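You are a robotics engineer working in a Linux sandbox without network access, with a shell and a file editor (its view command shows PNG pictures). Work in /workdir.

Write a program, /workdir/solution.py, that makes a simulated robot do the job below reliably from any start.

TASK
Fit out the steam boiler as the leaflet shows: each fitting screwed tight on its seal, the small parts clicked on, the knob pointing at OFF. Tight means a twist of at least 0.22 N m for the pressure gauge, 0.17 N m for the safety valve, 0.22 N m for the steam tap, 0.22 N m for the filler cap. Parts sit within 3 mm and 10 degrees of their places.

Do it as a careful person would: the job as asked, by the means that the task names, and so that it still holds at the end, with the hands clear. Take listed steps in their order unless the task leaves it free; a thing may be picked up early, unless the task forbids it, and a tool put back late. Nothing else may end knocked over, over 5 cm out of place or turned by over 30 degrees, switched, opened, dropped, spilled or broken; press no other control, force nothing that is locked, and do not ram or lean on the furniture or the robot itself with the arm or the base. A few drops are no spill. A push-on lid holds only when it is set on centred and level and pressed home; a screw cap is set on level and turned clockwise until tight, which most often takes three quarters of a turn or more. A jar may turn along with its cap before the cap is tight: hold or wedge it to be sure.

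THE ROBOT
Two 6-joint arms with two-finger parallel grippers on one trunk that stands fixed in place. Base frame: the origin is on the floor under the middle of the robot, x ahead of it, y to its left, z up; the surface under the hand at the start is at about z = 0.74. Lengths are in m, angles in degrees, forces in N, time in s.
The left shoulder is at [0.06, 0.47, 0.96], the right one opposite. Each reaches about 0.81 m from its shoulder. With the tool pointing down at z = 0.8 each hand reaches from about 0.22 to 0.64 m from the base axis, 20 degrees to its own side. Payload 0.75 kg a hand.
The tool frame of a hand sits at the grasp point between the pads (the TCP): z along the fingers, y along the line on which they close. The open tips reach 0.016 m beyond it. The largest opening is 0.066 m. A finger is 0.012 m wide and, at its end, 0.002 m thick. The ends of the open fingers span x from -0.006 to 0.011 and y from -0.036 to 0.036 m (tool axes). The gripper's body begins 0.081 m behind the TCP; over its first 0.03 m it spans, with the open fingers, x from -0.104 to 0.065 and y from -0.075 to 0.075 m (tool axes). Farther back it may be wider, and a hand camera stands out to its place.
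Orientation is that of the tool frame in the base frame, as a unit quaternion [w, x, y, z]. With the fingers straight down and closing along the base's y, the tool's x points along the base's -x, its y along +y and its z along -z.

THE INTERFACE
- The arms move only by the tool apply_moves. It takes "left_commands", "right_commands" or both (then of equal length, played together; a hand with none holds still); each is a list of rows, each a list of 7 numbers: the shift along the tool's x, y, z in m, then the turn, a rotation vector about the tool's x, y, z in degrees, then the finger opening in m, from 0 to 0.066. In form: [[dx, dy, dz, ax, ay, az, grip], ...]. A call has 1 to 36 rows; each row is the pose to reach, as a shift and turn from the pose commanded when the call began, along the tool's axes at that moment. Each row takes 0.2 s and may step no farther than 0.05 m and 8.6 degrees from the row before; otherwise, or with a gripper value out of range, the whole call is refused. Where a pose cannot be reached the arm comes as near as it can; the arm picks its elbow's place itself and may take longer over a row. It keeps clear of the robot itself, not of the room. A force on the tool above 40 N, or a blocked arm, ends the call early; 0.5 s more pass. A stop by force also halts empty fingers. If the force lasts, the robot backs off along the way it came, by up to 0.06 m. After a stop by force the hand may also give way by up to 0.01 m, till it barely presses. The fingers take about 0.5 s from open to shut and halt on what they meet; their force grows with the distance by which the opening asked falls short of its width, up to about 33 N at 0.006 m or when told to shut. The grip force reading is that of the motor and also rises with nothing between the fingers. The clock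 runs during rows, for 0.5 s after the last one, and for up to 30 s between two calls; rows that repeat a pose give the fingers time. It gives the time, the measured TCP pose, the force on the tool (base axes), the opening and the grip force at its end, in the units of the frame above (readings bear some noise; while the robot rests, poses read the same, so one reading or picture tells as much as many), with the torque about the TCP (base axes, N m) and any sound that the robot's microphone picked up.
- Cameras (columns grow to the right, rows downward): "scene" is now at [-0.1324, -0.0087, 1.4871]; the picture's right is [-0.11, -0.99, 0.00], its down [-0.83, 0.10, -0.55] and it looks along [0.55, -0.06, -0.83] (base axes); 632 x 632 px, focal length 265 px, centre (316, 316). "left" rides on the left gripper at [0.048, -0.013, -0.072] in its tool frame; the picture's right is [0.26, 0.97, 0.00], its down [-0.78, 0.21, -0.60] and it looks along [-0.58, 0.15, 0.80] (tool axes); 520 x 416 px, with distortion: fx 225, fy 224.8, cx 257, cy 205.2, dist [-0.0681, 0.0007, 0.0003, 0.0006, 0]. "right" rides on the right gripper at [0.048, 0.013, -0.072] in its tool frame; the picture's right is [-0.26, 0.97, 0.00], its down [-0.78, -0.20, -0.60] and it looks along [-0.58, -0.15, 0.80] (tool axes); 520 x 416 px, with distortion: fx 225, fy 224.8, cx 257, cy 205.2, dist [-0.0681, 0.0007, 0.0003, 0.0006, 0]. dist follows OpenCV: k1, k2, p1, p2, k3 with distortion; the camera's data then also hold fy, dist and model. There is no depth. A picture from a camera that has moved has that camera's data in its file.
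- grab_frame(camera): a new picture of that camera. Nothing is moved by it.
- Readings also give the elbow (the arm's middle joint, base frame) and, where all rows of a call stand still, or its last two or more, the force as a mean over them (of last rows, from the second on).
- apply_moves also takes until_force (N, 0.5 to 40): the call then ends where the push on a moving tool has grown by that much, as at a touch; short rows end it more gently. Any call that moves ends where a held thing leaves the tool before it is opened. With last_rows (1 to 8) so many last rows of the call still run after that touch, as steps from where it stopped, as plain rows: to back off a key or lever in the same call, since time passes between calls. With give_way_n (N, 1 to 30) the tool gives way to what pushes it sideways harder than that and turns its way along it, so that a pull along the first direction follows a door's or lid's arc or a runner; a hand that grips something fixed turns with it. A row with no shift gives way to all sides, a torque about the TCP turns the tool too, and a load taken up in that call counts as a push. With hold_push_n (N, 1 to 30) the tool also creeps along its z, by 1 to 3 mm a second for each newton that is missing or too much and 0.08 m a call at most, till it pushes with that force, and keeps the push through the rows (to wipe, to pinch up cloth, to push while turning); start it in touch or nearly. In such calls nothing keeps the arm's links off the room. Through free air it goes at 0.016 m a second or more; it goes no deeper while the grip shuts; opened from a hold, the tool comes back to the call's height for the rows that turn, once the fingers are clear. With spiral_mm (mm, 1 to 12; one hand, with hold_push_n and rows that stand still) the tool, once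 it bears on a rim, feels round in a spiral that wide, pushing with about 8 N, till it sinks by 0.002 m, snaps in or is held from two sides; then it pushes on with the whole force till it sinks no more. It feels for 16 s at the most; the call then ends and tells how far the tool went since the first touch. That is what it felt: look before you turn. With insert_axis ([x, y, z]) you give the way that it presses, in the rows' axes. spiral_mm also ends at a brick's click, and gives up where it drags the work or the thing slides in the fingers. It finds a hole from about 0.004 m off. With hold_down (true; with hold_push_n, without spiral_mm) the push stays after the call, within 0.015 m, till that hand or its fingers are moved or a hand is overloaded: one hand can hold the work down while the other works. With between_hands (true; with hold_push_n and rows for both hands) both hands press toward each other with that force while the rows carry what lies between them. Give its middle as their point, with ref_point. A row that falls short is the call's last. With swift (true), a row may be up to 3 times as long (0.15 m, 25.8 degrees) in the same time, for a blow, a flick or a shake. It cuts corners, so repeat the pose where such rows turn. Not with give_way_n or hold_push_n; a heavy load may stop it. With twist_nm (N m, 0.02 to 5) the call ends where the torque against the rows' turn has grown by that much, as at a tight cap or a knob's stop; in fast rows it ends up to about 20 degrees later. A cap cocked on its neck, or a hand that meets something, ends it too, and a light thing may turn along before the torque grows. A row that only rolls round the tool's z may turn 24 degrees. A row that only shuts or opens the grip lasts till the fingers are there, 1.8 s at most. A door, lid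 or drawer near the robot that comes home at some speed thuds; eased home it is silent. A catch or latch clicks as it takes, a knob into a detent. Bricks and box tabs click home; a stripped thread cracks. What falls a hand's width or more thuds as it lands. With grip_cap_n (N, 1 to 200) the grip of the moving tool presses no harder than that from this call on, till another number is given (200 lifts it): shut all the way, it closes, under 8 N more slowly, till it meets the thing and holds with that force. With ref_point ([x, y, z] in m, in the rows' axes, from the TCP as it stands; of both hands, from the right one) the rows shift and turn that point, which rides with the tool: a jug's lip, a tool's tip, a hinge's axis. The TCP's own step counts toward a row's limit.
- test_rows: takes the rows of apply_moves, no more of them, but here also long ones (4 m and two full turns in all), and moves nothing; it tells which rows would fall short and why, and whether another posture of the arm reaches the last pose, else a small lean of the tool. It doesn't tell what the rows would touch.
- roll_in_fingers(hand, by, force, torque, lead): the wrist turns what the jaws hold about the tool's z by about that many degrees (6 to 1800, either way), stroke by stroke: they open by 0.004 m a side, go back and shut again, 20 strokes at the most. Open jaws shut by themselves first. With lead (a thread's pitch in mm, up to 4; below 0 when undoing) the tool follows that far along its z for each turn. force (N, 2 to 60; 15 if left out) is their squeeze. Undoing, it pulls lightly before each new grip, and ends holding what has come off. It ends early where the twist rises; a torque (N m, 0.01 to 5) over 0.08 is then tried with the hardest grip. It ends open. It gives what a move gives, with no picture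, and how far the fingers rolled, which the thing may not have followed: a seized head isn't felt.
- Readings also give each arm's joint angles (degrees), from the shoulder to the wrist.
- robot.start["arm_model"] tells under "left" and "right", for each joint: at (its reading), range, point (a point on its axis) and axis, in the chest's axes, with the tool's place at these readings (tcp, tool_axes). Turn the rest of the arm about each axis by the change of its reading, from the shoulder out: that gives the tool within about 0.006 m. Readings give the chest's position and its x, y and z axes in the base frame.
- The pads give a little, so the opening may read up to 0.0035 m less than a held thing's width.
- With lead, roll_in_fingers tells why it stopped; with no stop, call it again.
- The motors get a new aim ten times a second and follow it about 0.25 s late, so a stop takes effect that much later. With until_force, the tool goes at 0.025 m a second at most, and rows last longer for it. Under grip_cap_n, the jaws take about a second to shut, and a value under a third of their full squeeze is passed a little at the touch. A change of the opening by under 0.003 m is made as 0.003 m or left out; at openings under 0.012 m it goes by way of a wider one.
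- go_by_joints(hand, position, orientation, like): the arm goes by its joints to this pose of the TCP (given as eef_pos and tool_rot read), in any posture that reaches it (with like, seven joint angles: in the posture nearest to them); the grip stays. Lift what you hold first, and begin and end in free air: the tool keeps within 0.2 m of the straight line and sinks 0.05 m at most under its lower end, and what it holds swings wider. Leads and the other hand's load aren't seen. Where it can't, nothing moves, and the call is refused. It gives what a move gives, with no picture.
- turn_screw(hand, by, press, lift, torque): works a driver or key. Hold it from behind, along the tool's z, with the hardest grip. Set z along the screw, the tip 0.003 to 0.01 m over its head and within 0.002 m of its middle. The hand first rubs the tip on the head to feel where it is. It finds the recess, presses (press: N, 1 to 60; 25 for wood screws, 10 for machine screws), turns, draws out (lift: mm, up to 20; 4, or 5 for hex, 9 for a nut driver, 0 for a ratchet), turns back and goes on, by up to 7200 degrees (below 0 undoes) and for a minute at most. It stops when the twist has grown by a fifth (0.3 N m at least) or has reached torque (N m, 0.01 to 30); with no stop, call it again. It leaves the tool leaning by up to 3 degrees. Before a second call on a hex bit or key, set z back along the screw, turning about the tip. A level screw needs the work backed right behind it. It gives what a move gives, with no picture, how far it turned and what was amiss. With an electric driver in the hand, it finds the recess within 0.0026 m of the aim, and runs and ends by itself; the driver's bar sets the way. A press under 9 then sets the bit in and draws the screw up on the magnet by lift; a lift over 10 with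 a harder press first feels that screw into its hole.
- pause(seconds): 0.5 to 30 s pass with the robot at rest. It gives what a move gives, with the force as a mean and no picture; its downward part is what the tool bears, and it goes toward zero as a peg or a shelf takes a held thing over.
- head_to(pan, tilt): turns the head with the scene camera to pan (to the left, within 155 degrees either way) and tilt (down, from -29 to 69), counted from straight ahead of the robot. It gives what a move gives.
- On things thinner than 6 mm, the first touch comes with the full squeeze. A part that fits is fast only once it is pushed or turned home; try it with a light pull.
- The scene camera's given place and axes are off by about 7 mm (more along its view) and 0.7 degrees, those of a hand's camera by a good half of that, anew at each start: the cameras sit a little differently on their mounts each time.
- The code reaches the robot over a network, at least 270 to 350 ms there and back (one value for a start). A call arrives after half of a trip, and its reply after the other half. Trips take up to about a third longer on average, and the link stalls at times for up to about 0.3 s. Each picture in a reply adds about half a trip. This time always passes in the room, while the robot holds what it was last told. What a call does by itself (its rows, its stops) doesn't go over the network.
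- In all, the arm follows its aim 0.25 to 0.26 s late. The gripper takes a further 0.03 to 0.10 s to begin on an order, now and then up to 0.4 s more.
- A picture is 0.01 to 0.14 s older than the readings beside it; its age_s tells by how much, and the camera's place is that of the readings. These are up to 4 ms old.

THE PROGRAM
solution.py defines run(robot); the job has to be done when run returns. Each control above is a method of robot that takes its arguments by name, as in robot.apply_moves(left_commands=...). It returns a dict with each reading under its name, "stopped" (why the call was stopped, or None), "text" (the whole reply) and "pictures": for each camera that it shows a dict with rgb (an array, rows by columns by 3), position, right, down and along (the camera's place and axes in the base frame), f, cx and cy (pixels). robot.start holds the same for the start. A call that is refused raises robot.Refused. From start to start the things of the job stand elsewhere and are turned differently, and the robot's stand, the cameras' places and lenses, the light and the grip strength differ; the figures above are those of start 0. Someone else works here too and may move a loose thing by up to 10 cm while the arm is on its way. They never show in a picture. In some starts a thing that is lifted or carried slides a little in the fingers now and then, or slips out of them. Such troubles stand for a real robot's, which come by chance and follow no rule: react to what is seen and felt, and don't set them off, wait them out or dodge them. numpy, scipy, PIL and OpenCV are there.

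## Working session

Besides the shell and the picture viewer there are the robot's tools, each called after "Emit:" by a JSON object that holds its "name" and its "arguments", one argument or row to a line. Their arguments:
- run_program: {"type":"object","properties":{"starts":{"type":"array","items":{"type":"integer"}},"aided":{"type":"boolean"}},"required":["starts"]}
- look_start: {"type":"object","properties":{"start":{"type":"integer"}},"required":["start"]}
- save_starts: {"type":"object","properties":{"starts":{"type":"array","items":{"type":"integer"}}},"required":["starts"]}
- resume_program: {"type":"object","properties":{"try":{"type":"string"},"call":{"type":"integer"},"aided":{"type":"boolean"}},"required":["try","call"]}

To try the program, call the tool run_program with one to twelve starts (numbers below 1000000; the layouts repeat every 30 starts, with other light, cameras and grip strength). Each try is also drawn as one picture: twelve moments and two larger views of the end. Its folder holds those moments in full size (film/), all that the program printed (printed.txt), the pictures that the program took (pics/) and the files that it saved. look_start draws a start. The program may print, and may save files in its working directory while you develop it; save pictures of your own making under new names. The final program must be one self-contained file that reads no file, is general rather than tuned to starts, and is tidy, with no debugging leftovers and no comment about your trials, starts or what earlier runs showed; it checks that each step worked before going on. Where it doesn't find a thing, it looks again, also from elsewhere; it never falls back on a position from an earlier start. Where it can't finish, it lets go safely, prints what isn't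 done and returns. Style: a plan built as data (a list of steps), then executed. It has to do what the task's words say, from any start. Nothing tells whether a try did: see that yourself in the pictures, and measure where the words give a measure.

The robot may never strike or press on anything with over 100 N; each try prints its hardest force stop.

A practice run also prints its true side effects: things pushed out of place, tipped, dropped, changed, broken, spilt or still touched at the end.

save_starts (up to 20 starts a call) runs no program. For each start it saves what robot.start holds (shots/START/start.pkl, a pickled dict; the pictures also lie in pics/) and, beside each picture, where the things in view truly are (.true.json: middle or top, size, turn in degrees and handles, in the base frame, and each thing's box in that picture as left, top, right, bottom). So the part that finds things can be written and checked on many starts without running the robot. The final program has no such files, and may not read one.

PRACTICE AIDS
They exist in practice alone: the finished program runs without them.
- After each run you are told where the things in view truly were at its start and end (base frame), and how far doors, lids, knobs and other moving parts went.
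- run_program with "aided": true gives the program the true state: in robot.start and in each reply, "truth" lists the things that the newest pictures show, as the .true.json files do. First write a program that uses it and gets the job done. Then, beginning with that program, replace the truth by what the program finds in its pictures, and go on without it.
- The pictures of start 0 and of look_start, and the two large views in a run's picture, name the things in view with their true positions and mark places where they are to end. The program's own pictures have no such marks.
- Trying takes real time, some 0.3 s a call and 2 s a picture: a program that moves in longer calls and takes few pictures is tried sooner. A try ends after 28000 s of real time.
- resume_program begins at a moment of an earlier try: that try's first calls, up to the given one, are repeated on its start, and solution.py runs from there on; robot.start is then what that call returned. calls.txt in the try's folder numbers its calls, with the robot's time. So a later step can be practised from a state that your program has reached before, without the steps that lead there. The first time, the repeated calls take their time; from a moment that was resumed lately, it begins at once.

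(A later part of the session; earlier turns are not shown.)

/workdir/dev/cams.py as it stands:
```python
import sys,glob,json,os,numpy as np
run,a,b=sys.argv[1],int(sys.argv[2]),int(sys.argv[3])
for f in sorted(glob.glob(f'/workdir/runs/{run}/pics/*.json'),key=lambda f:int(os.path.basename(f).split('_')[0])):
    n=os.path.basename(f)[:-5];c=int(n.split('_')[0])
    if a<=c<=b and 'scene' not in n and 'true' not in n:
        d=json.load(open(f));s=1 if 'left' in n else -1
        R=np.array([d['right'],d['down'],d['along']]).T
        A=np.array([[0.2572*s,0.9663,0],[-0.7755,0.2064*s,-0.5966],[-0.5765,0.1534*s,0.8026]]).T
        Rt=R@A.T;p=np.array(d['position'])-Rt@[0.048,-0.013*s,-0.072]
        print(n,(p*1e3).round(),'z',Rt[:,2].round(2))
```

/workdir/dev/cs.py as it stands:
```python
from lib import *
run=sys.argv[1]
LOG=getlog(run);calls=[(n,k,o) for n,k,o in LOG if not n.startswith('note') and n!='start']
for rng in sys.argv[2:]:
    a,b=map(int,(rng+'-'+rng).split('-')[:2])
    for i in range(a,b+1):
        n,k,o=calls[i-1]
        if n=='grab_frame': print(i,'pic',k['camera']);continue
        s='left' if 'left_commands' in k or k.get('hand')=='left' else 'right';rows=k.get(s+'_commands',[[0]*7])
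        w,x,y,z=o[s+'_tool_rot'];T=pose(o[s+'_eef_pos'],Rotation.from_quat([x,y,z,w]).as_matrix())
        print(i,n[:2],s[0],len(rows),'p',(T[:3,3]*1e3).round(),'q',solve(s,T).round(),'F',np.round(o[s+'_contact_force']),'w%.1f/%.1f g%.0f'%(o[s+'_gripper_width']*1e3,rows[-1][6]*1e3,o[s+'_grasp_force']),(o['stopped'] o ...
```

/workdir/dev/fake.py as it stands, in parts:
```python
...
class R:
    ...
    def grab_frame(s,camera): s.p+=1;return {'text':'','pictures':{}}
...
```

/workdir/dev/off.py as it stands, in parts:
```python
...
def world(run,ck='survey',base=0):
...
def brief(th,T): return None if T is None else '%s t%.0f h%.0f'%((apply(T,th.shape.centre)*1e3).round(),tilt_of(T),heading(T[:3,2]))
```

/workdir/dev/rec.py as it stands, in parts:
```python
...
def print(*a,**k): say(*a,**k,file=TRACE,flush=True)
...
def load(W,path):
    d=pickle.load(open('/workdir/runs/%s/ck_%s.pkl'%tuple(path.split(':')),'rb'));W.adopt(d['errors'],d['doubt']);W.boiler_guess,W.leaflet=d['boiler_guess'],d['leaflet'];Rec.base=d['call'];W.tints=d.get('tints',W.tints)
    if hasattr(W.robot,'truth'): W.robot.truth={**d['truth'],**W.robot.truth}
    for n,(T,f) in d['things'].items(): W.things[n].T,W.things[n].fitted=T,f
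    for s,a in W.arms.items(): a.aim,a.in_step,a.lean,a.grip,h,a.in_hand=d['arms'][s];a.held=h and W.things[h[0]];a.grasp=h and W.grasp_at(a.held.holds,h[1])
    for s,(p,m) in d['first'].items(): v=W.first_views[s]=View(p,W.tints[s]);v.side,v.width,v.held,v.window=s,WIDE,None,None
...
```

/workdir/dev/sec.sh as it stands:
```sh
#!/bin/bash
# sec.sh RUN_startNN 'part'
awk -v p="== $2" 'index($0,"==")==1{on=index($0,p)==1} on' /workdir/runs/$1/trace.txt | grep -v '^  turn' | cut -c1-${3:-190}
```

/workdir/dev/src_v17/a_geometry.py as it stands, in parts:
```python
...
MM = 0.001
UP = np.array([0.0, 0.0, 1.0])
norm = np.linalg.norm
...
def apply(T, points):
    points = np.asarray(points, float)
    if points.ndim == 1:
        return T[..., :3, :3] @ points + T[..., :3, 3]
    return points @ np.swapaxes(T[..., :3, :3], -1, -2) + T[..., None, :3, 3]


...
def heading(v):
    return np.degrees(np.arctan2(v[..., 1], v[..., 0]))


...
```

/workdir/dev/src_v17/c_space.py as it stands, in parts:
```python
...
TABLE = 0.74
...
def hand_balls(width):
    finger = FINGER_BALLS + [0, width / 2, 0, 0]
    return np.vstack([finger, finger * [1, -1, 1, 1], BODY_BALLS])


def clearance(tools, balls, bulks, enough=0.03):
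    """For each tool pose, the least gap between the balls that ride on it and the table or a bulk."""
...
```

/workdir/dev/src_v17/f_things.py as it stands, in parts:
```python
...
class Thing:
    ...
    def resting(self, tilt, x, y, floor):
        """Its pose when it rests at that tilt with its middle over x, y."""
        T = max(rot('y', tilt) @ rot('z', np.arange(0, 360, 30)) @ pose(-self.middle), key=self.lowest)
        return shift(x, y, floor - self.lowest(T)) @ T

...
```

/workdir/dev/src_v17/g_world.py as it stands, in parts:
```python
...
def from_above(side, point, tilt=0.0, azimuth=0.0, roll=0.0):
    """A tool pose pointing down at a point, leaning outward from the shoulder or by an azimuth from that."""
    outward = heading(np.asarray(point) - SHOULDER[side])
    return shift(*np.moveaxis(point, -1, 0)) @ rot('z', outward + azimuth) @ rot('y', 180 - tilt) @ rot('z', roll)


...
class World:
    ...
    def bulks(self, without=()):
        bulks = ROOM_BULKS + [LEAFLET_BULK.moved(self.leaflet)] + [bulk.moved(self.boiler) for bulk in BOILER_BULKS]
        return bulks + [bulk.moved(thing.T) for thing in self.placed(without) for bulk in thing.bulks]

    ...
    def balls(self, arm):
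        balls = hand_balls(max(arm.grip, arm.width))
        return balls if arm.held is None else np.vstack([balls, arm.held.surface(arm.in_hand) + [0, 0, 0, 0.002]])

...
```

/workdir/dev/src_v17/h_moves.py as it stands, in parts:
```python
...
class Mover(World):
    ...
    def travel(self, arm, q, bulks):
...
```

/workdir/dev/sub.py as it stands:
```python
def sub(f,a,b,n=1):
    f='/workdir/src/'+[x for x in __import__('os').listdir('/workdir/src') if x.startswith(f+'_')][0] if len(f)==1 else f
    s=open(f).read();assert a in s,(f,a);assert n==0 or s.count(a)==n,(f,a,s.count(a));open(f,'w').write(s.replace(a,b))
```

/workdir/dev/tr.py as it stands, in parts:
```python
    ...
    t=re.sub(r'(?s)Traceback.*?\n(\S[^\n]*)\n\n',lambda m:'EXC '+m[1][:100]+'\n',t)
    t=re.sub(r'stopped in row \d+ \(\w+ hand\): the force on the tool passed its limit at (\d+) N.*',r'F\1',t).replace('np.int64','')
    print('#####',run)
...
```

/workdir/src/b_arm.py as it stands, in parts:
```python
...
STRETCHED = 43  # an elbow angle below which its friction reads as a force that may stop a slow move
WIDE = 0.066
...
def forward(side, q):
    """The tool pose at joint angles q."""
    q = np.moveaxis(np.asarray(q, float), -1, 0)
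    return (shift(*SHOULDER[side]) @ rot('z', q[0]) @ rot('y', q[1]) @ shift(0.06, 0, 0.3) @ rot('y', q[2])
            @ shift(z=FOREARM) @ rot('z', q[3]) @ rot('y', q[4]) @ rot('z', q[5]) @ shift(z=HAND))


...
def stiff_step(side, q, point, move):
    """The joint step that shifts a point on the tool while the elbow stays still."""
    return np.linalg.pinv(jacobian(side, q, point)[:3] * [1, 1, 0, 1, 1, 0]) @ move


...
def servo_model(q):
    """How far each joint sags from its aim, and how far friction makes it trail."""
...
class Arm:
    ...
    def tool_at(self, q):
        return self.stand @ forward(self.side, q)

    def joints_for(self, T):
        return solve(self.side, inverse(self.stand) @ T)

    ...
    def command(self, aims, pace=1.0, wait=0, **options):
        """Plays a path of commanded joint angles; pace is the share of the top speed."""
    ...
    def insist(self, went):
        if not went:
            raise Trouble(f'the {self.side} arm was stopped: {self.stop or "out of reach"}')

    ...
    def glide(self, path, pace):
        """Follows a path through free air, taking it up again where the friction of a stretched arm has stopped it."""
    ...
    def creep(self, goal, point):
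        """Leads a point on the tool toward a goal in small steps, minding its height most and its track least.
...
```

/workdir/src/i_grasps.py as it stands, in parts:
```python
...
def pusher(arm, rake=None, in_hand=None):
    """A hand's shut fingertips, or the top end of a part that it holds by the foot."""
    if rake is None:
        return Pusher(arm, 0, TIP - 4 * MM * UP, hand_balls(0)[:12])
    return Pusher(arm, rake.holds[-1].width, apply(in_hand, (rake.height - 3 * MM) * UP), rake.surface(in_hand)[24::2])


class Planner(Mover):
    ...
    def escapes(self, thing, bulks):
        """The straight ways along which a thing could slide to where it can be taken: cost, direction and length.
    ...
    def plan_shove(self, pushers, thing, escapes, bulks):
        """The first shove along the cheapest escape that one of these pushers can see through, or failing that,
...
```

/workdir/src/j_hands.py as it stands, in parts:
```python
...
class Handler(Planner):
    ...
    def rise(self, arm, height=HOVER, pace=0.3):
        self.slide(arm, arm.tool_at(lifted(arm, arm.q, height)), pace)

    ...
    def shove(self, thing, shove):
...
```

```bash
cd /workdir; python dev/cams.py 102_start238 1216 1290 | head -20; python dev/cams.py 102_start238 192 260 | head -12; cat dev/mf.py | head -20
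```

```text
1225_right [ 537. -486.  827.] z [ 0.   -0.03 -1.  ]
1227_right [ 535. -487.  809.] z [ 0.   -0.03 -1.  ]
1234_right [ 533. -485.  828.] z [-0.01 -0.03 -1.  ]
1242_right [322. -44. 868.] z [ 0.27 -0.04 -0.96]
1244_right [ 512. -438.  862.] z [ 0.48 -0.23 -0.85]
1246_right [ 516. -478.  867.] z [ 0.    0.29 -0.96]
1251_left [321. -14. 864.] z [ 0.13 -0.07 -0.99]
1253_left [345.   8. 854.] z [ 0.  -0.1 -1. ]
1255_left [284. -29. 876.] z [ 0.44 -0.28 -0.86]
1258_right [ 516. -438.  901.] z [-0.37 -0.54 -0.75]
1260_right [ 461. -466.  862.] z [ 0.48  0.47 -0.74]
1262_right [462. -99. 972.] z [ 0.09  0.42 -0.91]
1266_left [255.  58. 907.] z [ 0.05 -0.04 -1.  ]
1268_left [378.  86. 946.] z [ 0.01 -0.06 -1.  ]
1270_left [331.  55. 908.] z [ 0.72  0.32 -0.61]
1273_right [ 275. -392.  872.] z [ 0.01 -0.02 -1.  ]
1275_right [ 550. -254.  858.] z [ 0.25  0.6  -0.76]
1277_right [ 658. -456.  876.] z [ 0.38  0.38 -0.84]
1279_right [ 299. -538.  933.] z [ 0.04  0.06 -1.  ]
1282_left [250. 168. 916.] z [ 0.02 -0.03 -1.  ]
192_right [ 531. -471.  829.] z [ 0.19 -0.64 -0.75]
202_right [ 528. -473.  822.] z [ 0.14 -0.51 -0.85]
207_left [550. 248. 818.] z [ 0.63  0.31 -0.72]
209_left [557. 249. 798.] z [ 0.62  0.31 -0.72]
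227_left [591. 316. 859.] z [ 0.31 -0.37 -0.88]
229_left [593. 252. 868.] z [ 0.16  0.04 -0.99]
232_left [567. 236. 870.] z [ 0.14  0.19 -0.97]
235_left [585. 269. 828.] z [-0.11 -0.52 -0.84]
237_left [586. 268. 806.] z [-0.1  -0.53 -0.84]
250_left [583. 269. 835.] z [-0.12 -0.53 -0.84]
254_left [438.  84. 925.] z [ 0.23 -0.22 -0.95]
259_left [438.  85. 910.] z [ 0.22 -0.23 -0.95]
"""R=run mf.py START:CALL ... -> the last fit at or before each call, drawn"""
from off import *
ims=[];cache={}
for a in sys.argv[1:]:
    run,c=a.split(':')[:2];run=run if '_' in run else os.environ['R']+'_start'+run
    if run not in cache: cache={run:world(run,os.environ.get('CK','survey'),int(os.environ.get('BASE',0)))}
    W,V=cache[run];i,f=[(i,f) for i,(n,f,o) in enumerate(W.L) if n=='note:fit' and W.cnt[i]<=int(c)][-1]
    f=max([g for j,(n,g,o) in enumerate(W.L) if n=='note:fit' and W.cnt[j]==W.cnt[i] and g['name']==f['name']],key=lambda g:g['merit']);th=W.things[f['name']]
    W.adopt(f['errors'],W.doubt);v=V(W.cnt[i]);t=v.truth.get(TN(th.name),{})
    print(len(ims),a,'c%d'%W.cnt[i],f['kind'],th.name,'%.2f/%.2f'%(f['agree'],f['merit']),brief(th,f['T']),'|',t.get('centre'),t.get('tilt'))
    ims.append(show(W,v,th,f['T'],'%d %s %.2f'%(len(ims),f['kind'],f['merit'])))
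sheet(ims,min(4,len(ims)),'/tmp/m.png')
```

```bash
cd /workdir; cat > dev/pp.py <<'E'
import sys,cv2,glob,numpy as np,os
run=sys.argv[1];K=float(os.environ.get('K',.7));ims=[]
for c in sys.argv[2:]:
    f=glob.glob(f'/workdir/runs/{run}/pics/{int(c):03d}_*.png')[0];im=cv2.imread(f)
    im=cv2.resize(np.ascontiguousarray(im[::-1,::-1]),(int(520*K),int(416*K)),interpolation=cv2.INTER_AREA);cv2.putText(im,c,(3,14),0,.5,(255,255,255),1);ims.append(im)
n=min(3,len(ims))
while len(ims)%n: ims.append(0*ims[0])
cv2.imwrite('/tmp/m.png',np.vstack([np.hstack(ims[i:i+n]) for i in range(0,len(ims),n)]))
E
python dev/pp.py 102_start238 1225 1227 1234 1242 1251 1255; sed -n 1232,1243p runs/102_start238/calls.txt
```

```text
1232 2438.0 s apply_moves
1233 2438.4 s grab_frame
1234 2444.5 s apply_moves
1235 2444.9 s grab_frame
1236 2462.1 s apply_moves
1237 2468.2 s apply_moves
1238 2469.5 s apply_moves
1239 2469.8 s grab_frame
1240 2473.4 s apply_moves
1241 2473.8 s grab_frame
1242 2493.3 s apply_moves
1243 2499.2 s apply_moves
```

View /tmp/m.png

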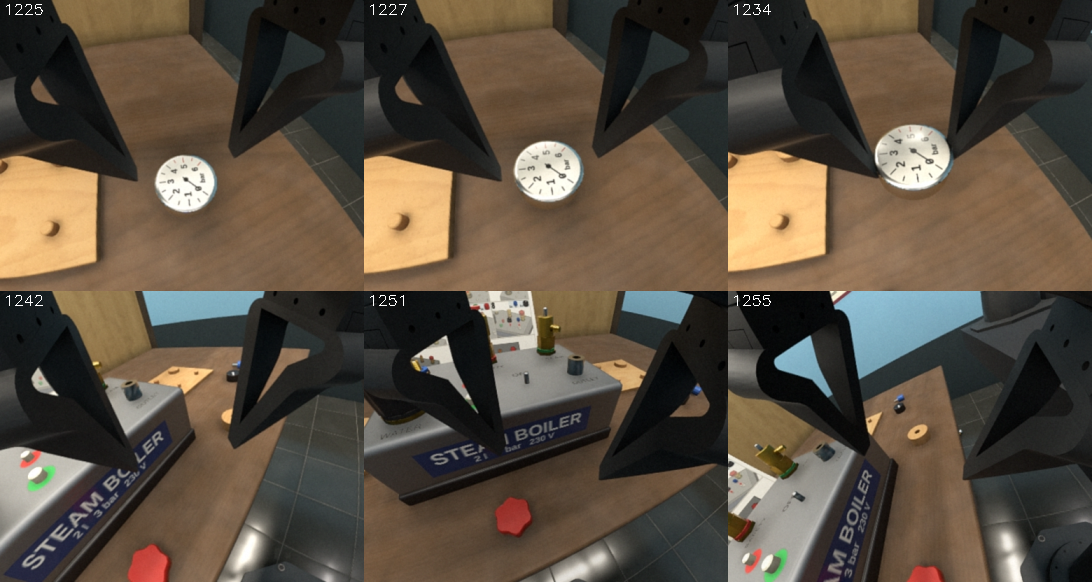

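```bash
cd /workdir; python dev/cams.py 102_start235 50 260 | head -34; grep -n '^!!' runs/100_start205/trace.txt | grep -v 'at 40 N' | cut -c1-130 | head; dev/sec.sh 100_start205 'ready blue stopper' 150 | head -20; echo; grep -H '^!!.*limit at' runs/09[4-9]*/trace.txt runs/10*/trace.txt | grep -E 'at (4[5-9]|[5-9][0-9]) N' | sed 's#runs/##; s#/trace.txt##; s/: the force on the tool passed its limit//' | cut -c1-80
```

```text
052_right [ 512. -126.  929.] z [-0.26  0.53 -0.81]
054_right [487. -91. 919.] z [ 0.28  0.74 -0.61]
057_right [ 431. -393.  934.] z [-0.26  0.24 -0.94]
059_right [ 437. -382.  924.] z [-0.1   0.35 -0.93]
062_right [ 613. -619.  996.] z [ 0.41  0.57 -0.71]
064_right [ 320. -503.  894.] z [ 0.32  0.32 -0.89]
068_right [ 603. -492.  912.] z [ 0.33 -0.65 -0.69]
070_right [ 370. -418.  910.] z [-0.5  -0.6  -0.63]
074_right [ 629. -274.  925.] z [ 0.29  0.57 -0.77]
077_right [ 669. -452.  870.] z [ 0.21  0.13 -0.97]
079_right [ 551. -408.  869.] z [-0.27  0.24 -0.93]
081_right [ 318. -210.  857.] z [-0.21  0.03 -0.98]
085_left [267. 292. 871.] z [ 0.05  0.33 -0.94]
087_left [683. 493. 880.] z [ 0.41 -0.42 -0.81]
090_left [486. 609. 874.] z [ 0.31 -0.39 -0.87]
092_left [272. 198. 885.] z [-0.01  0.   -1.  ]
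099_right [528. -65. 939.] z [ 0.28  0.39 -0.88]
102_right [471. -50. 936.] z [ 0.56 -0.02 -0.83]
104_right [539. -73. 947.] z [ 0.27  0.44 -0.85]
113_right [ 510. -186.  936.] z [ 0.06  0.04 -1.  ]
116_right [ 526. -219.  912.] z [-0.24  0.52 -0.82]
118_right [ 509. -260.  863.] z [ 0.07 -0.05 -1.  ]
125_right [ 375. -131.  803.] z [ 0.35 -0.73 -0.59]
127_right [ 375. -133.  781.] z [ 0.35 -0.73 -0.58]
134_right [ 371. -137.  800.] z [ 0.36 -0.74 -0.57]
139_right [ 543. -235.  860.] z [ 0.08 -0.02 -1.  ]
182_right [ 549. -254.  916.] z [-0.14  0.11 -0.98]
184_right [ 482. -249.  903.] z [-0.11  0.08 -0.99]
187_right [ 456. -256.  899.] z [ 0.39  0.13 -0.91]
190_right [ 445. -225.  848.] z [ 0.33 -0.06 -0.94]
227_right [ 514. -308.  916.] z [ 0.03  0.   -1.  ]
230_right [ 515. -263.  906.] z [-0.14  0.05 -0.99]
232_right [ 541. -289.  889.] z [-0.19  0.49 -0.85]
248_right [ 515. -247.  802.] z [ 0.09  0.1  -0.99]
171:!! 1805 stopped in row 11 (right hand): the force on the tool passed its limit at 64 N (the readin
174:!! 1823 stopped in row 12 (right hand): the force on the tool passed its limit at 65 N (the readin
178:!! 1880 stopped in row 13 (right hand): the force on the tool passed its limit at 63 N (the readin
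217:!! 2458 stopped in row 1 (right hand): the force on the tool passed its limit at 45 N (the reading
== ready blue stopper t223 c72
  shove blue stopper c72 t223 [ 515. -216.  750.] tilt 91 [0.511, -0.21, 0.75] y94.0 t91 3.8 right tips way -165 h17
  sink c92 n13 [ 0.  -0.2 -0.5 -0.2  0.4] w0.0 F5 [0.511, -0.21, 0.75] y94.0 t91 
   creep c99 [ 0.  0. -0.] [0, -1, -1, -1, -1, 0, 0] F1
blue stopper, try 1: no free way for the right arm
   aim lost c113 relax [-1.4  0.1  0.2 -1.6 -0.1 -0.4]
   aim lost c114 travel [-0.   2.5  0.1  0.6 -0.4  0.7]
  shove blue stopper c134 t358 [ 487. -219.  750.] tilt 90 [0.485, -0.215, 0.75] y92.0 t91 2.8 right tips way -165 h12
  sink c152 n12 [-2.3 -0.5  0.5 -0.3  0.3] w0.0 F6 [0.485, -0.215, 0.75] y92.0 t91 
   creep c158 [ 1.  1. -0.] [0, 0, 0, 0, 0, 0] F7
  shove blue stopper c174 t431 [ 467. -221.  750.] tilt 90 [0.464, -0.218, 0.75] y87.0 t91 1.9 right tips way -165 h13
  sink c192 n12 [0.4 1.5 0.2 0.6 0.7] w0.0 F7 [0.464, -0.218, 0.75] y87.0 t91 
   creep c199 [0. 1. 0.] [1, 0, 0, 0, 0, 0, 0] F5
blue stopper, try 2: no free way for the right arm
   aim lost c211 travel [-1.   2.6  0.6 -1.3 -0.2  0.2]
ck ready_blue_stopper 229
== ready blue stopper t695 c281

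100_start205:!! 1805 stopped in row 11 (right hand) at 64 N (the readin
100_start205:!! 1823 stopped in row 12 (right hand) at 65 N (the readin
100_start205:!! 1880 stopped in row 13 (right hand) at 63 N (the readin
100_start205:!! 2458 stopped in row 1 (right hand) at 45 N (the reading
100_start206:!! 949 stopped in row 3 (right hand) at 47 N (the reading
101_start56:!! 719 stopped in row 3 (left hand) at 46 N (the readings
101_start56:!! 720 stopped in row 4 (left hand) at 50 N (the readings
```

```bash
cd /workdir/dev; python cs.py 100_start205 1802-1807 1821-1824 | sed 's/(right hand): the force on the tool passed its limit/STOP/' | cut -c1-150; sed -n 91,101p ../runs/102_start235/calls.txt | tr '\n' ';'; ls ../runs/102_start235/film; python cs.py 100_start205 99-114 | cut -c1-150
```

```text
1802 ap r 2 p [592. -54. 904.] q [ 29.  55.  40.  36.  59. 121.] F [5. 3. 5.] w36.0/35.0 g0 
1803 ap r 2 p [591. -54. 899.] q [ 29.  56.  40.  36.  59. 121.] F [-16.  -8.   1.] w36.0/35.0 g0 
1804 ap r 2 p [591. -54. 899.] q [ 29.  56.  41.  36.  59. 120.] F [-3. -1.  3.] w23.1/0.0 g33 
1805 ap r 36 p [585. -60. 904.] q [ 36.  42.  65.  14.  31. 158.] F [-5. -4.  0.] w0.0/0.0 g26 in row 11 STOP
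1806 ap r 1 p [583. -60. 901.] q [ 36.  42.  66.  15.  31. 158.] F [12.  7.  2.] w0.0/0.0 g25 
1807 ap r 2 p [584. -61. 901.] q [ 36.  42.  66.  15.  31. 157.] F [-4. -3.  0.] w33.0/33.0 g0 
1821 ap r 2 p [591. -54. 900.] q [ 29.  56.  40.  37.  60. 120.] F [-28. -15.  -1.] w36.0/35.0 g0 
1822 ap r 2 p [591. -54. 900.] q [ 29.  56.  40.  37.  59. 120.] F [12.  6.  5.] w23.0/0.0 g33 
1823 ap r 36 p [585. -58. 907.] q [ 37.  42.  66.   8.  29. 168.] F [-8. -8. -1.] w0.0/0.0 g26 in row 12 STOP
1824 ap r 1 p [585. -58. 906.] q [ 37.  42.  66.   9.  29. 167.] F [-11.  -9.  -1.] w0.0/0.0 g26 
91 263.8 s grab_frame;92 266.3 s apply_moves;93 266.7 s grab_frame;94 270.4 s apply_moves;95 270.7 s grab_frame;96 276.7 s apply_moves;97 279.8 s apply_moves;98 281.3 s apply_moves;99 306.5 s apply_moves;100 306.8 s grab_frame;101 309.1 s apply_moves;00_0s.png
01_56s.png
02_197s.png
03_352s.png
04_674s.png
05_1031s.png
06_1409s.png
07_1735s.png
08_2366s.png
09_2917s.png
10_3778s.png
11_4016s.png
99 ap r 2 p [ 511. -215.  766.] q [ 19.  46.  81.  34.  54. -21.] F [-0.  1.  1.] w0.0/0.0 g26 
100 ap r 2 p [ 514. -215.  767.] q [ 19.  46.  81.  35.  54. -21.] F [-5. -2.  4.] w0.0/0.0 g26 
101 ap r 2 p [ 520. -213.  769.] q [ 19.  46.  81.  36.  52. -21.] F [4. 1. 2.] w0.0/0.0 g26 
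102 ap r 2 p [ 522. -213.  769.] q [ 19.  46.  81.  37.  52. -21.] F [-10.  -4.   4.] w0.0/0.0 g26 
103 ap r 2 p [ 524. -213.  770.] q [ 19.  46.  81.  37.  52. -21.] F [-8. -2.  3.] w0.0/0.0 g25 
104 ap r 2 p [ 526. -212.  773.] q [ 18.  46.  81.  39.  52. -21.] F [-10.  -2.  -0.] w0.0/0.0 g26 
105 ap r 2 p [ 527. -212.  776.] q [ 17.  46.  81.  42.  53. -21.] F [ 6.  3. -2.] w0.0/0.0 g26 
106 ap r 2 p [ 526. -212.  780.] q [ 17.  46.  81.  44.  54. -21.] F [ 4.  3. -2.] w0.0/0.0 g25 
107 ap r 2 p [ 524. -213.  784.] q [ 16.  46.  81.  45.  56. -21.] F [-1.  1. -3.] w0.0/0.0 g26 
108 ap r 2 p [ 524. -212.  788.] q [ 16.  46.  81.  47.  57. -21.] F [-2.  0. -3.] w0.0/0.0 g25 
109 ap r 2 p [ 524. -213.  792.] q [ 15.  46.  81.  49.  58. -21.] F [-3. -0. -5.] w0.0/0.0 g26 
110 ap r 2 p [ 524. -213.  796.] q [ 14.  46.  81.  51.  59. -21.] F [-2.  1. -6.] w0.0/0.0 g25 
111 ap r 2 p [ 525. -214.  800.] q [ 14.  46.  81.  52.  61. -21.] F [ 1.  2. -6.] w0.0/0.0 g26 
112 ap r 2 p [ 525. -214.  804.] q [ 13.  46.  81.  54.  61. -21.] F [ 3.  2. -6.] w0.0/0.0 g25 
113 ap r 1 p [ 528. -229.  798.] q [ 12.  46.  81.  52.  61. -21.] F [ 9. -8. -3.] w64.3/66.0 g0 
114 ap r 10 p [ 526. -229.  826.] q [ 12.  43.  81.  51.  64. -16.] F [  9.  -4. -17.] w64.3/66.0 g0 
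```

```bash
cd /workdir; cat > dev/cams.py <<'E'
"""cams.py RUN a b : calls a..b of a clean run, with the tool's place at each picture"""
import sys,glob,json,os,numpy as np
run,a,b=sys.argv[1],int(sys.argv[2]),int(sys.argv[3])
F=[f for f in sorted(glob.glob(f'/workdir/runs/{run}/pics/*.json'),key=lambda f:int(os.path.basename(f).split('_')[0])) if 'true' not in f and not os.path.basename(f).startswith('000')]
C=[l.split() for l in open(f'/workdir/runs/{run}/calls.txt')];G=[c for c in C if c[3]=='grab_frame'];print(len(F),len(G))
for f,c in zip(F,G):
    n=os.path.basename(f)[:-5]
    if a<=int(c[0])<=b and 'scene' not in n:
        d=json.load(open(f));s=1 if 'left' in n else -1
        R=np.array([d['right'],d['down'],d['along']]).T
        A=np.array([[0.2572*s,0.9663,0],[-0.7755,0.2064*s,-0.5966],[-0.5765,0.1534*s,0.8026]]).T
        Rt=R@A.T;p=np.array(d['position'])-Rt@[0.048,-0.013*s,-0.072]
        print('c'+c[0],c[1],n,(p*1e3).round(),'z',Rt[:,2].round(2))
E
python dev/cams.py 102_start235 80 135; sed -n 84,112p runs/102_start235/calls.txt | sed 's/apply_moves/ap/; s/grab_frame/pic/; s/ s / /' | tr '\n' ';'
```

```text
282 282
c81 238.3 102_right [471. -50. 936.] z [ 0.56 -0.02 -0.83]
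c83 241.5 104_right [539. -73. 947.] z [ 0.27  0.44 -0.85]
c91 263.8 113_right [ 510. -186.  936.] z [ 0.06  0.04 -1.  ]
c93 266.7 116_right [ 526. -219.  912.] z [-0.24  0.52 -0.82]
c95 270.7 118_right [ 509. -260.  863.] z [ 0.07 -0.05 -1.  ]
c100 306.8 125_right [ 375. -131.  803.] z [ 0.35 -0.73 -0.59]
c102 309.4 127_right [ 375. -133.  781.] z [ 0.35 -0.73 -0.58]
c109 320.0 134_right [ 371. -137.  800.] z [ 0.36 -0.74 -0.57]
c113 340.5 139_right [ 543. -235.  860.] z [ 0.08 -0.02 -1.  ]
84 252.1 ap;85 253.2 ap;86 255.7 ap;87 258.7 ap;88 259.7 go_by_joints;89 261.2 ap;90 263.5 ap;91 263.8 pic;92 266.3 ap;93 266.7 pic;94 270.4 ap;95 270.7 pic;96 276.7 ap;97 279.8 ap;98 281.3 ap;99 306.5 ap;100 306.8 pic;101 309.1 ap;102 309.4 pic;103 311.4 ap;104 312.6 ap;105 313.9 ap;106 315.1 ap;107 316.6 ap;108 319.7 ap;109 320.0 pic;110 333.7 ap;111 339.1 ap;112 340.2 ap;
```

```bash
cd /workdir; cat > solution.py <<'E'
def run(robot):
    print('\n'.join(l for l in robot.start['text'].split('\n') if not l.startswith(('left','chest','head'))))
    robot.grab_frame(camera='right')
E
```

```text
(no output)
```

Emit:
{"name": "resume_program", "arguments": {
  "try": "102_start235",
  "call": 84
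}}

```text
start 235: the program ran to its end; ended at 253 s after 1 calls; force stops 1, the hardest at 65 N; side effects: none; picture: runs/103_start235/film.png
truly, at the start (base frame, m): blue seal middle [0.541, 0.286, 0.764], turned -77.0 degrees; red seal middle [0.557, 0.218, 0.764], turned -77.0 degrees; green seal middle [0.614, 0.303, 0.764], turned -77.0 degrees; black seal middle [0.63, 0.235, 0.764], turned -77.0 degrees; strainer middle [0.38, 0.329, 0.759], turned -54.0 degrees; pressure gauge middle [0.477, -0.297, 0.762], turned 134.0 degrees; safety valve middle [0.387, -0.165, 0.753], turned 113.0 degrees; steam tap middle [0.725, -0.405, 0.751], turned 148.0 degrees; filler cap middle [0.43, -0.472, 0.763], turned 177.0 degrees; red handwheel middle [0.383, -0.08, 0.748], turned -36.0 degrees; red lamp lens middle [0.601, 0.135, 0.748], turned 92.0 degrees; green lamp lens middle [0.41, 0.005, 0.748], turned 69.0 degrees; heat knob middle [0.387, -0.347, 0.75], turned 129.0 degrees; stopper stand middle [0.405, -0.255, 0.75], turned -90.0 degrees; seal board middle [0.588, 0.261, 0.754], turned -77.0 degrees
truly, at the end (base frame, m): red seal middle [0.557, 0.218, 0.764], turned -77.0 degrees; green seal middle [0.614, 0.303, 0.764], turned -77.0 degrees; black seal middle [0.63, 0.235, 0.764], turned -77.0 degrees; strainer middle [0.38, 0.329, 0.759], turned -54.0 degrees; pressure gauge middle [0.477, -0.297, 0.762], turned 134.0 degrees; safety valve middle [0.387, -0.165, 0.753], turned 113.0 degrees; steam tap middle [0.725, -0.405, 0.751], turned 148.0 degrees; filler cap middle [0.43, -0.472, 0.763], turned 177.0 degrees; red handwheel middle [0.383, -0.08, 0.748], turned -36.0 degrees; red lamp lens middle [0.601,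 0.135, 0.748], turned 92.0 degrees; green lamp lens middle [0.41, 0.005, 0.748], turned 69.0 degrees; heat knob middle [0.387, -0.347, 0.75], turned 129.0 degrees; blue outlet stopper middle [0.511, -0.21, 0.75], turned 94.0 degrees; stopper stand middle [0.405, -0.255, 0.75], turned -90.0 degrees; fitting board middle [0.6, -0.355, 0.75], turned -90.0 degrees; leaflet middle [0.836, 0.049, 0.873], turned -102.0 degrees
time: 252.1
right_eef_pos: [0.5058, -0.1913, 0.856]
right_tool_rot: [0.115, -0.066, 0.957, 0.258]
right_contact_force: [-8.7, -3.0, 1.2]
right_ft_torque: [0.11, -0.05, -0.08]
right_gripper_width: 0.0
right_grasp_force: 0.1
right_joint angles: [23.4, 29.0, 0.0, 95.4, 39.3, 38.5, -12.1]
right_elbow: [0.242, -0.391, 1.1931]
right joints allow a turn about the tool's z of: [180.0, -160.0]
stops so far: 1, the hardest at 65 N
stopped in row 18 (right hand): the force on the tool passed its limit at 65 N (the readings are from after the stop); the commanded pose is now the measured one
```

```bash
cd /workdir/dev; cat > /tmp/ed.py <<'E'
from sub import sub
sub('b','''pace is the share of the top speed."""
        aims = np.vstack([self.aim, aims])
''','''pace is the share of the top speed, or its course along the path."""
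        pace = np.interp(np.linspace(0, 1, len(aims)), np.linspace(0, 1, np.size(pace)), np.atleast_1d(pace))
        aims = np.vstack([self.aim, aims])
''')
sub('b','''            self.lean, pace = np.zeros(6), min(pace, 0.5 if path[-1, 2] < STRETCHED else 1)
''','''            self.lean = np.zeros(6)
            pace = np.minimum(np.atleast_1d(pace)[-len(path):], 0.5 if path[-1, 2] < STRETCHED else 1)
''')
sub('h','''    def travel(self, arm, q, bulks):
''','''    def travel(self, arm, q, bulks):
        """Goes by a free way, and slowly wherever that comes close to something."""
''')
sub('h','''        arm.insist(arm.glide(path[1:], pace=0.9 if margin > 0.02 and not arm.cradling else 0.5))
''','''        room = clearance(arm.tool_at(path), self.balls(arm), bulks)
        leaving = np.cumprod(room > np.maximum.accumulate(room) - 2 * MM)
        room = minimum_filter1d(np.maximum(room, leaving * max(margin, 0.015)), 7)[1:]
        arm.insist(arm.glide(path[1:], np.interp(room, (0.008, 0.026), (0.15, 0.5 if arm.cradling else 0.9))))
''')
sub('a','from scipy.spatial import ConvexHull\n','from scipy.ndimage import minimum_filter1d\nfrom scipy.spatial import ConvexHull\n')
sub('j','''        arm.creep(start + lift, end)
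        low = (start + lift - apply(arm.tool, end))[2]
        if low > 0.015:
            self.rise(arm, low, 0.12)
''','''        if arm.q[2] < STRETCHED:
            arm.creep(start + lift, end)
        low = (start + lift - apply(arm.tool, end))[2]
        if low > 0.015:
            self.rise(arm, low, 0.12)
        if arm.held is None and clearance(arm.tool, hand_balls(WIDE), self.bulks())[0] < 0.01:
            self.rise(arm, 0.08, 0.2)
''')
sub('j','''        arm.grip, thing.balked = 0, thing.balked or shove.cost > 3
''','''        arm.grip, arm.spread, thing.balked = 0, arm.spread if arm.held else 0, thing.balked or shove.cost > 3
''')
E
python - < /tmp/ed.py; grep -n 'spread' ../src/[bhjk]*.py | cut -c1-150; cat > /tmp/t.py <<'E'
from off import *
W,V=world('100_start205');th=W.things['blue stopper']
if th.T is None: th.T=th.resting(91,.513,-.213,TABLE)
print(brief(th,th.T))
arm=W.arms['right'];b=W.bulks([th]);s=W.plan_shove([pusher(arm)],th,W.escapes(th,b),b);print(s.cost,heading(s.way))
q=arm.joints_for(s.tool);goal=q+stiff_step('right',q,s.pusher.end,UP*.04)
q0=arm.joints_for(from_above('right',[.539,-.073,.947],30,15,0));arm.read=q0-arm.offset;arm.aim=arm.read-servo_model(q0)[0];arm.in_step=True;arm.grip=0
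def call(c,**k):
    r=np.array(k['right_commands']);P=apply(forward('right',arm.aim),r[:,:3]);print(len(r),(norm(np.diff(P,axis=0),axis=1)*1e3).round());print((P[::3]*1e3).round().tolist())
arm.call=call;arm.stop=''
W.travel(arm,goal,None)
arm.command([arm.aim],pace=.3);arm.command([arm.aim],wait=1)
E
python - < /tmp/t.py
```

```text
../src/b_arm.py:96:        self.grip = self.spread = WIDE
../src/j_hands.py:36:        arm.grip = arm.spread = opening
../src/j_hands.py:111:        def judged(start, spread, handicap=0.0):
../src/j_hands.py:112:            x, _, outlines = fit([(view, thing.shape, place, others)], spread, start, (9, 7, 5, 3, 2, 2))
../src/j_hands.py:198:        arm.grip, arm.spread, thing.balked = 0, arm.spread if arm.held else 0, thing.balked or shove.cost > 3
../src/j_hands.py:299:            if arm.held is None and arm.grip < arm.spread:
../src/j_hands.py:300:                self.set_grip(arm, arm.spread)
../src/j_hands.py:304:                self.set_grip(arm, min(arm.spread + 0.01, WIDE))
[ 515. -216.  750.] t91 h13
3.791759873213709 -165.00000000000003
36 [24. 15.  7.  7.  4.  4.  4.  4.  4.  4.  4.  4.  4.  4.  4.  4.  4.  4.  4.  4.  4.  4.  4.  4.  4.  4.  4.  4.  4.  4.  6.  6.  6.  6.  6.]
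[[539.0, -85.0, 944.0], [544.0, -117.0, 912.0], [546.0, -129.0, 903.0], [546.0, -140.0, 895.0], [547.0, -150.0, 888.0], [547.0, -160.0, 881.0], [548.0, -170.0, 875.0], [548.0, -180.0, 869.0], [547.0, -190.0, 863.0], [547.0, -199.0, 857.0], [547.0, -207.0, 850.0], [547.0, -207.0, 831.0]]
1 []
[[547.0, -207.0, 813.0]]
1 []
[[547.0, -207.0, 813.0]]
2 [0.]
[[547.0, -207.0, 813.0]]
```

```bash
cd /workdir; cat src/[a-y]_*.py > solution.py; python -c "import solution; print('ok')"; rm -rf __pycache__; wc -l solution.py; cp -r src dev/src_v18; diff -r dev/src_v17 src
```

```text
ok
2694 solution.py
diff -r dev/src_v17/a_geometry.py src/a_geometry.py
13a14
> from scipy.ndimage import minimum_filter1d
diff -r dev/src_v17/b_arm.py src/b_arm.py
154c154,155
<         """Plays a path of commanded joint angles; pace is the share of the top speed."""
---
>         """Plays a path of commanded joint angles; pace is the share of the top speed, or its course along the path."""
>         pace = np.interp(np.linspace(0, 1, len(aims)), np.linspace(0, 1, np.size(pace)), np.atleast_1d(pace))
210c211,212
<             self.lean, pace = np.zeros(6), min(pace, 0.5 if path[-1, 2] < STRETCHED else 1)
---
>             self.lean = np.zeros(6)
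>             pace = np.minimum(np.atleast_1d(pace)[-len(path):], 0.5 if path[-1, 2] < STRETCHED else 1)
diff -r dev/src_v17/h_moves.py src/h_moves.py
23a24
>         """Goes by a free way, and slowly wherever that comes close to something."""
34c35,38
<         arm.insist(arm.glide(path[1:], pace=0.9 if margin > 0.02 and not arm.cradling else 0.5))
---
>         room = clearance(arm.tool_at(path), self.balls(arm), bulks)
>         leaving = np.cumprod(room > np.maximum.accumulate(room) - 2 * MM)
>         room = minimum_filter1d(np.maximum(room, leaving * max(margin, 0.015)), 7)[1:]
>         arm.insist(arm.glide(path[1:], np.interp(room, (0.008, 0.026), (0.15, 0.5 if arm.cradling else 0.9))))
diff -r dev/src_v17/j_hands.py src/j_hands.py
198c198
<         arm.grip, thing.balked = 0, thing.balked or shove.cost > 3
---
>         arm.grip, arm.spread, thing.balked = 0, arm.spread if arm.held else 0, thing.balked or shove.cost > 3
219c219,220
<         arm.creep(start + lift, end)
---
>         if arm.q[2] < STRETCHED:
>             arm.creep(start + lift, end)
222a224,225
>         if arm.held is None and clearance(arm.tool, hand_balls(WIDE), self.bulks())[0] < 0.01:
>             self.rise(arm, 0.08, 0.2)
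```

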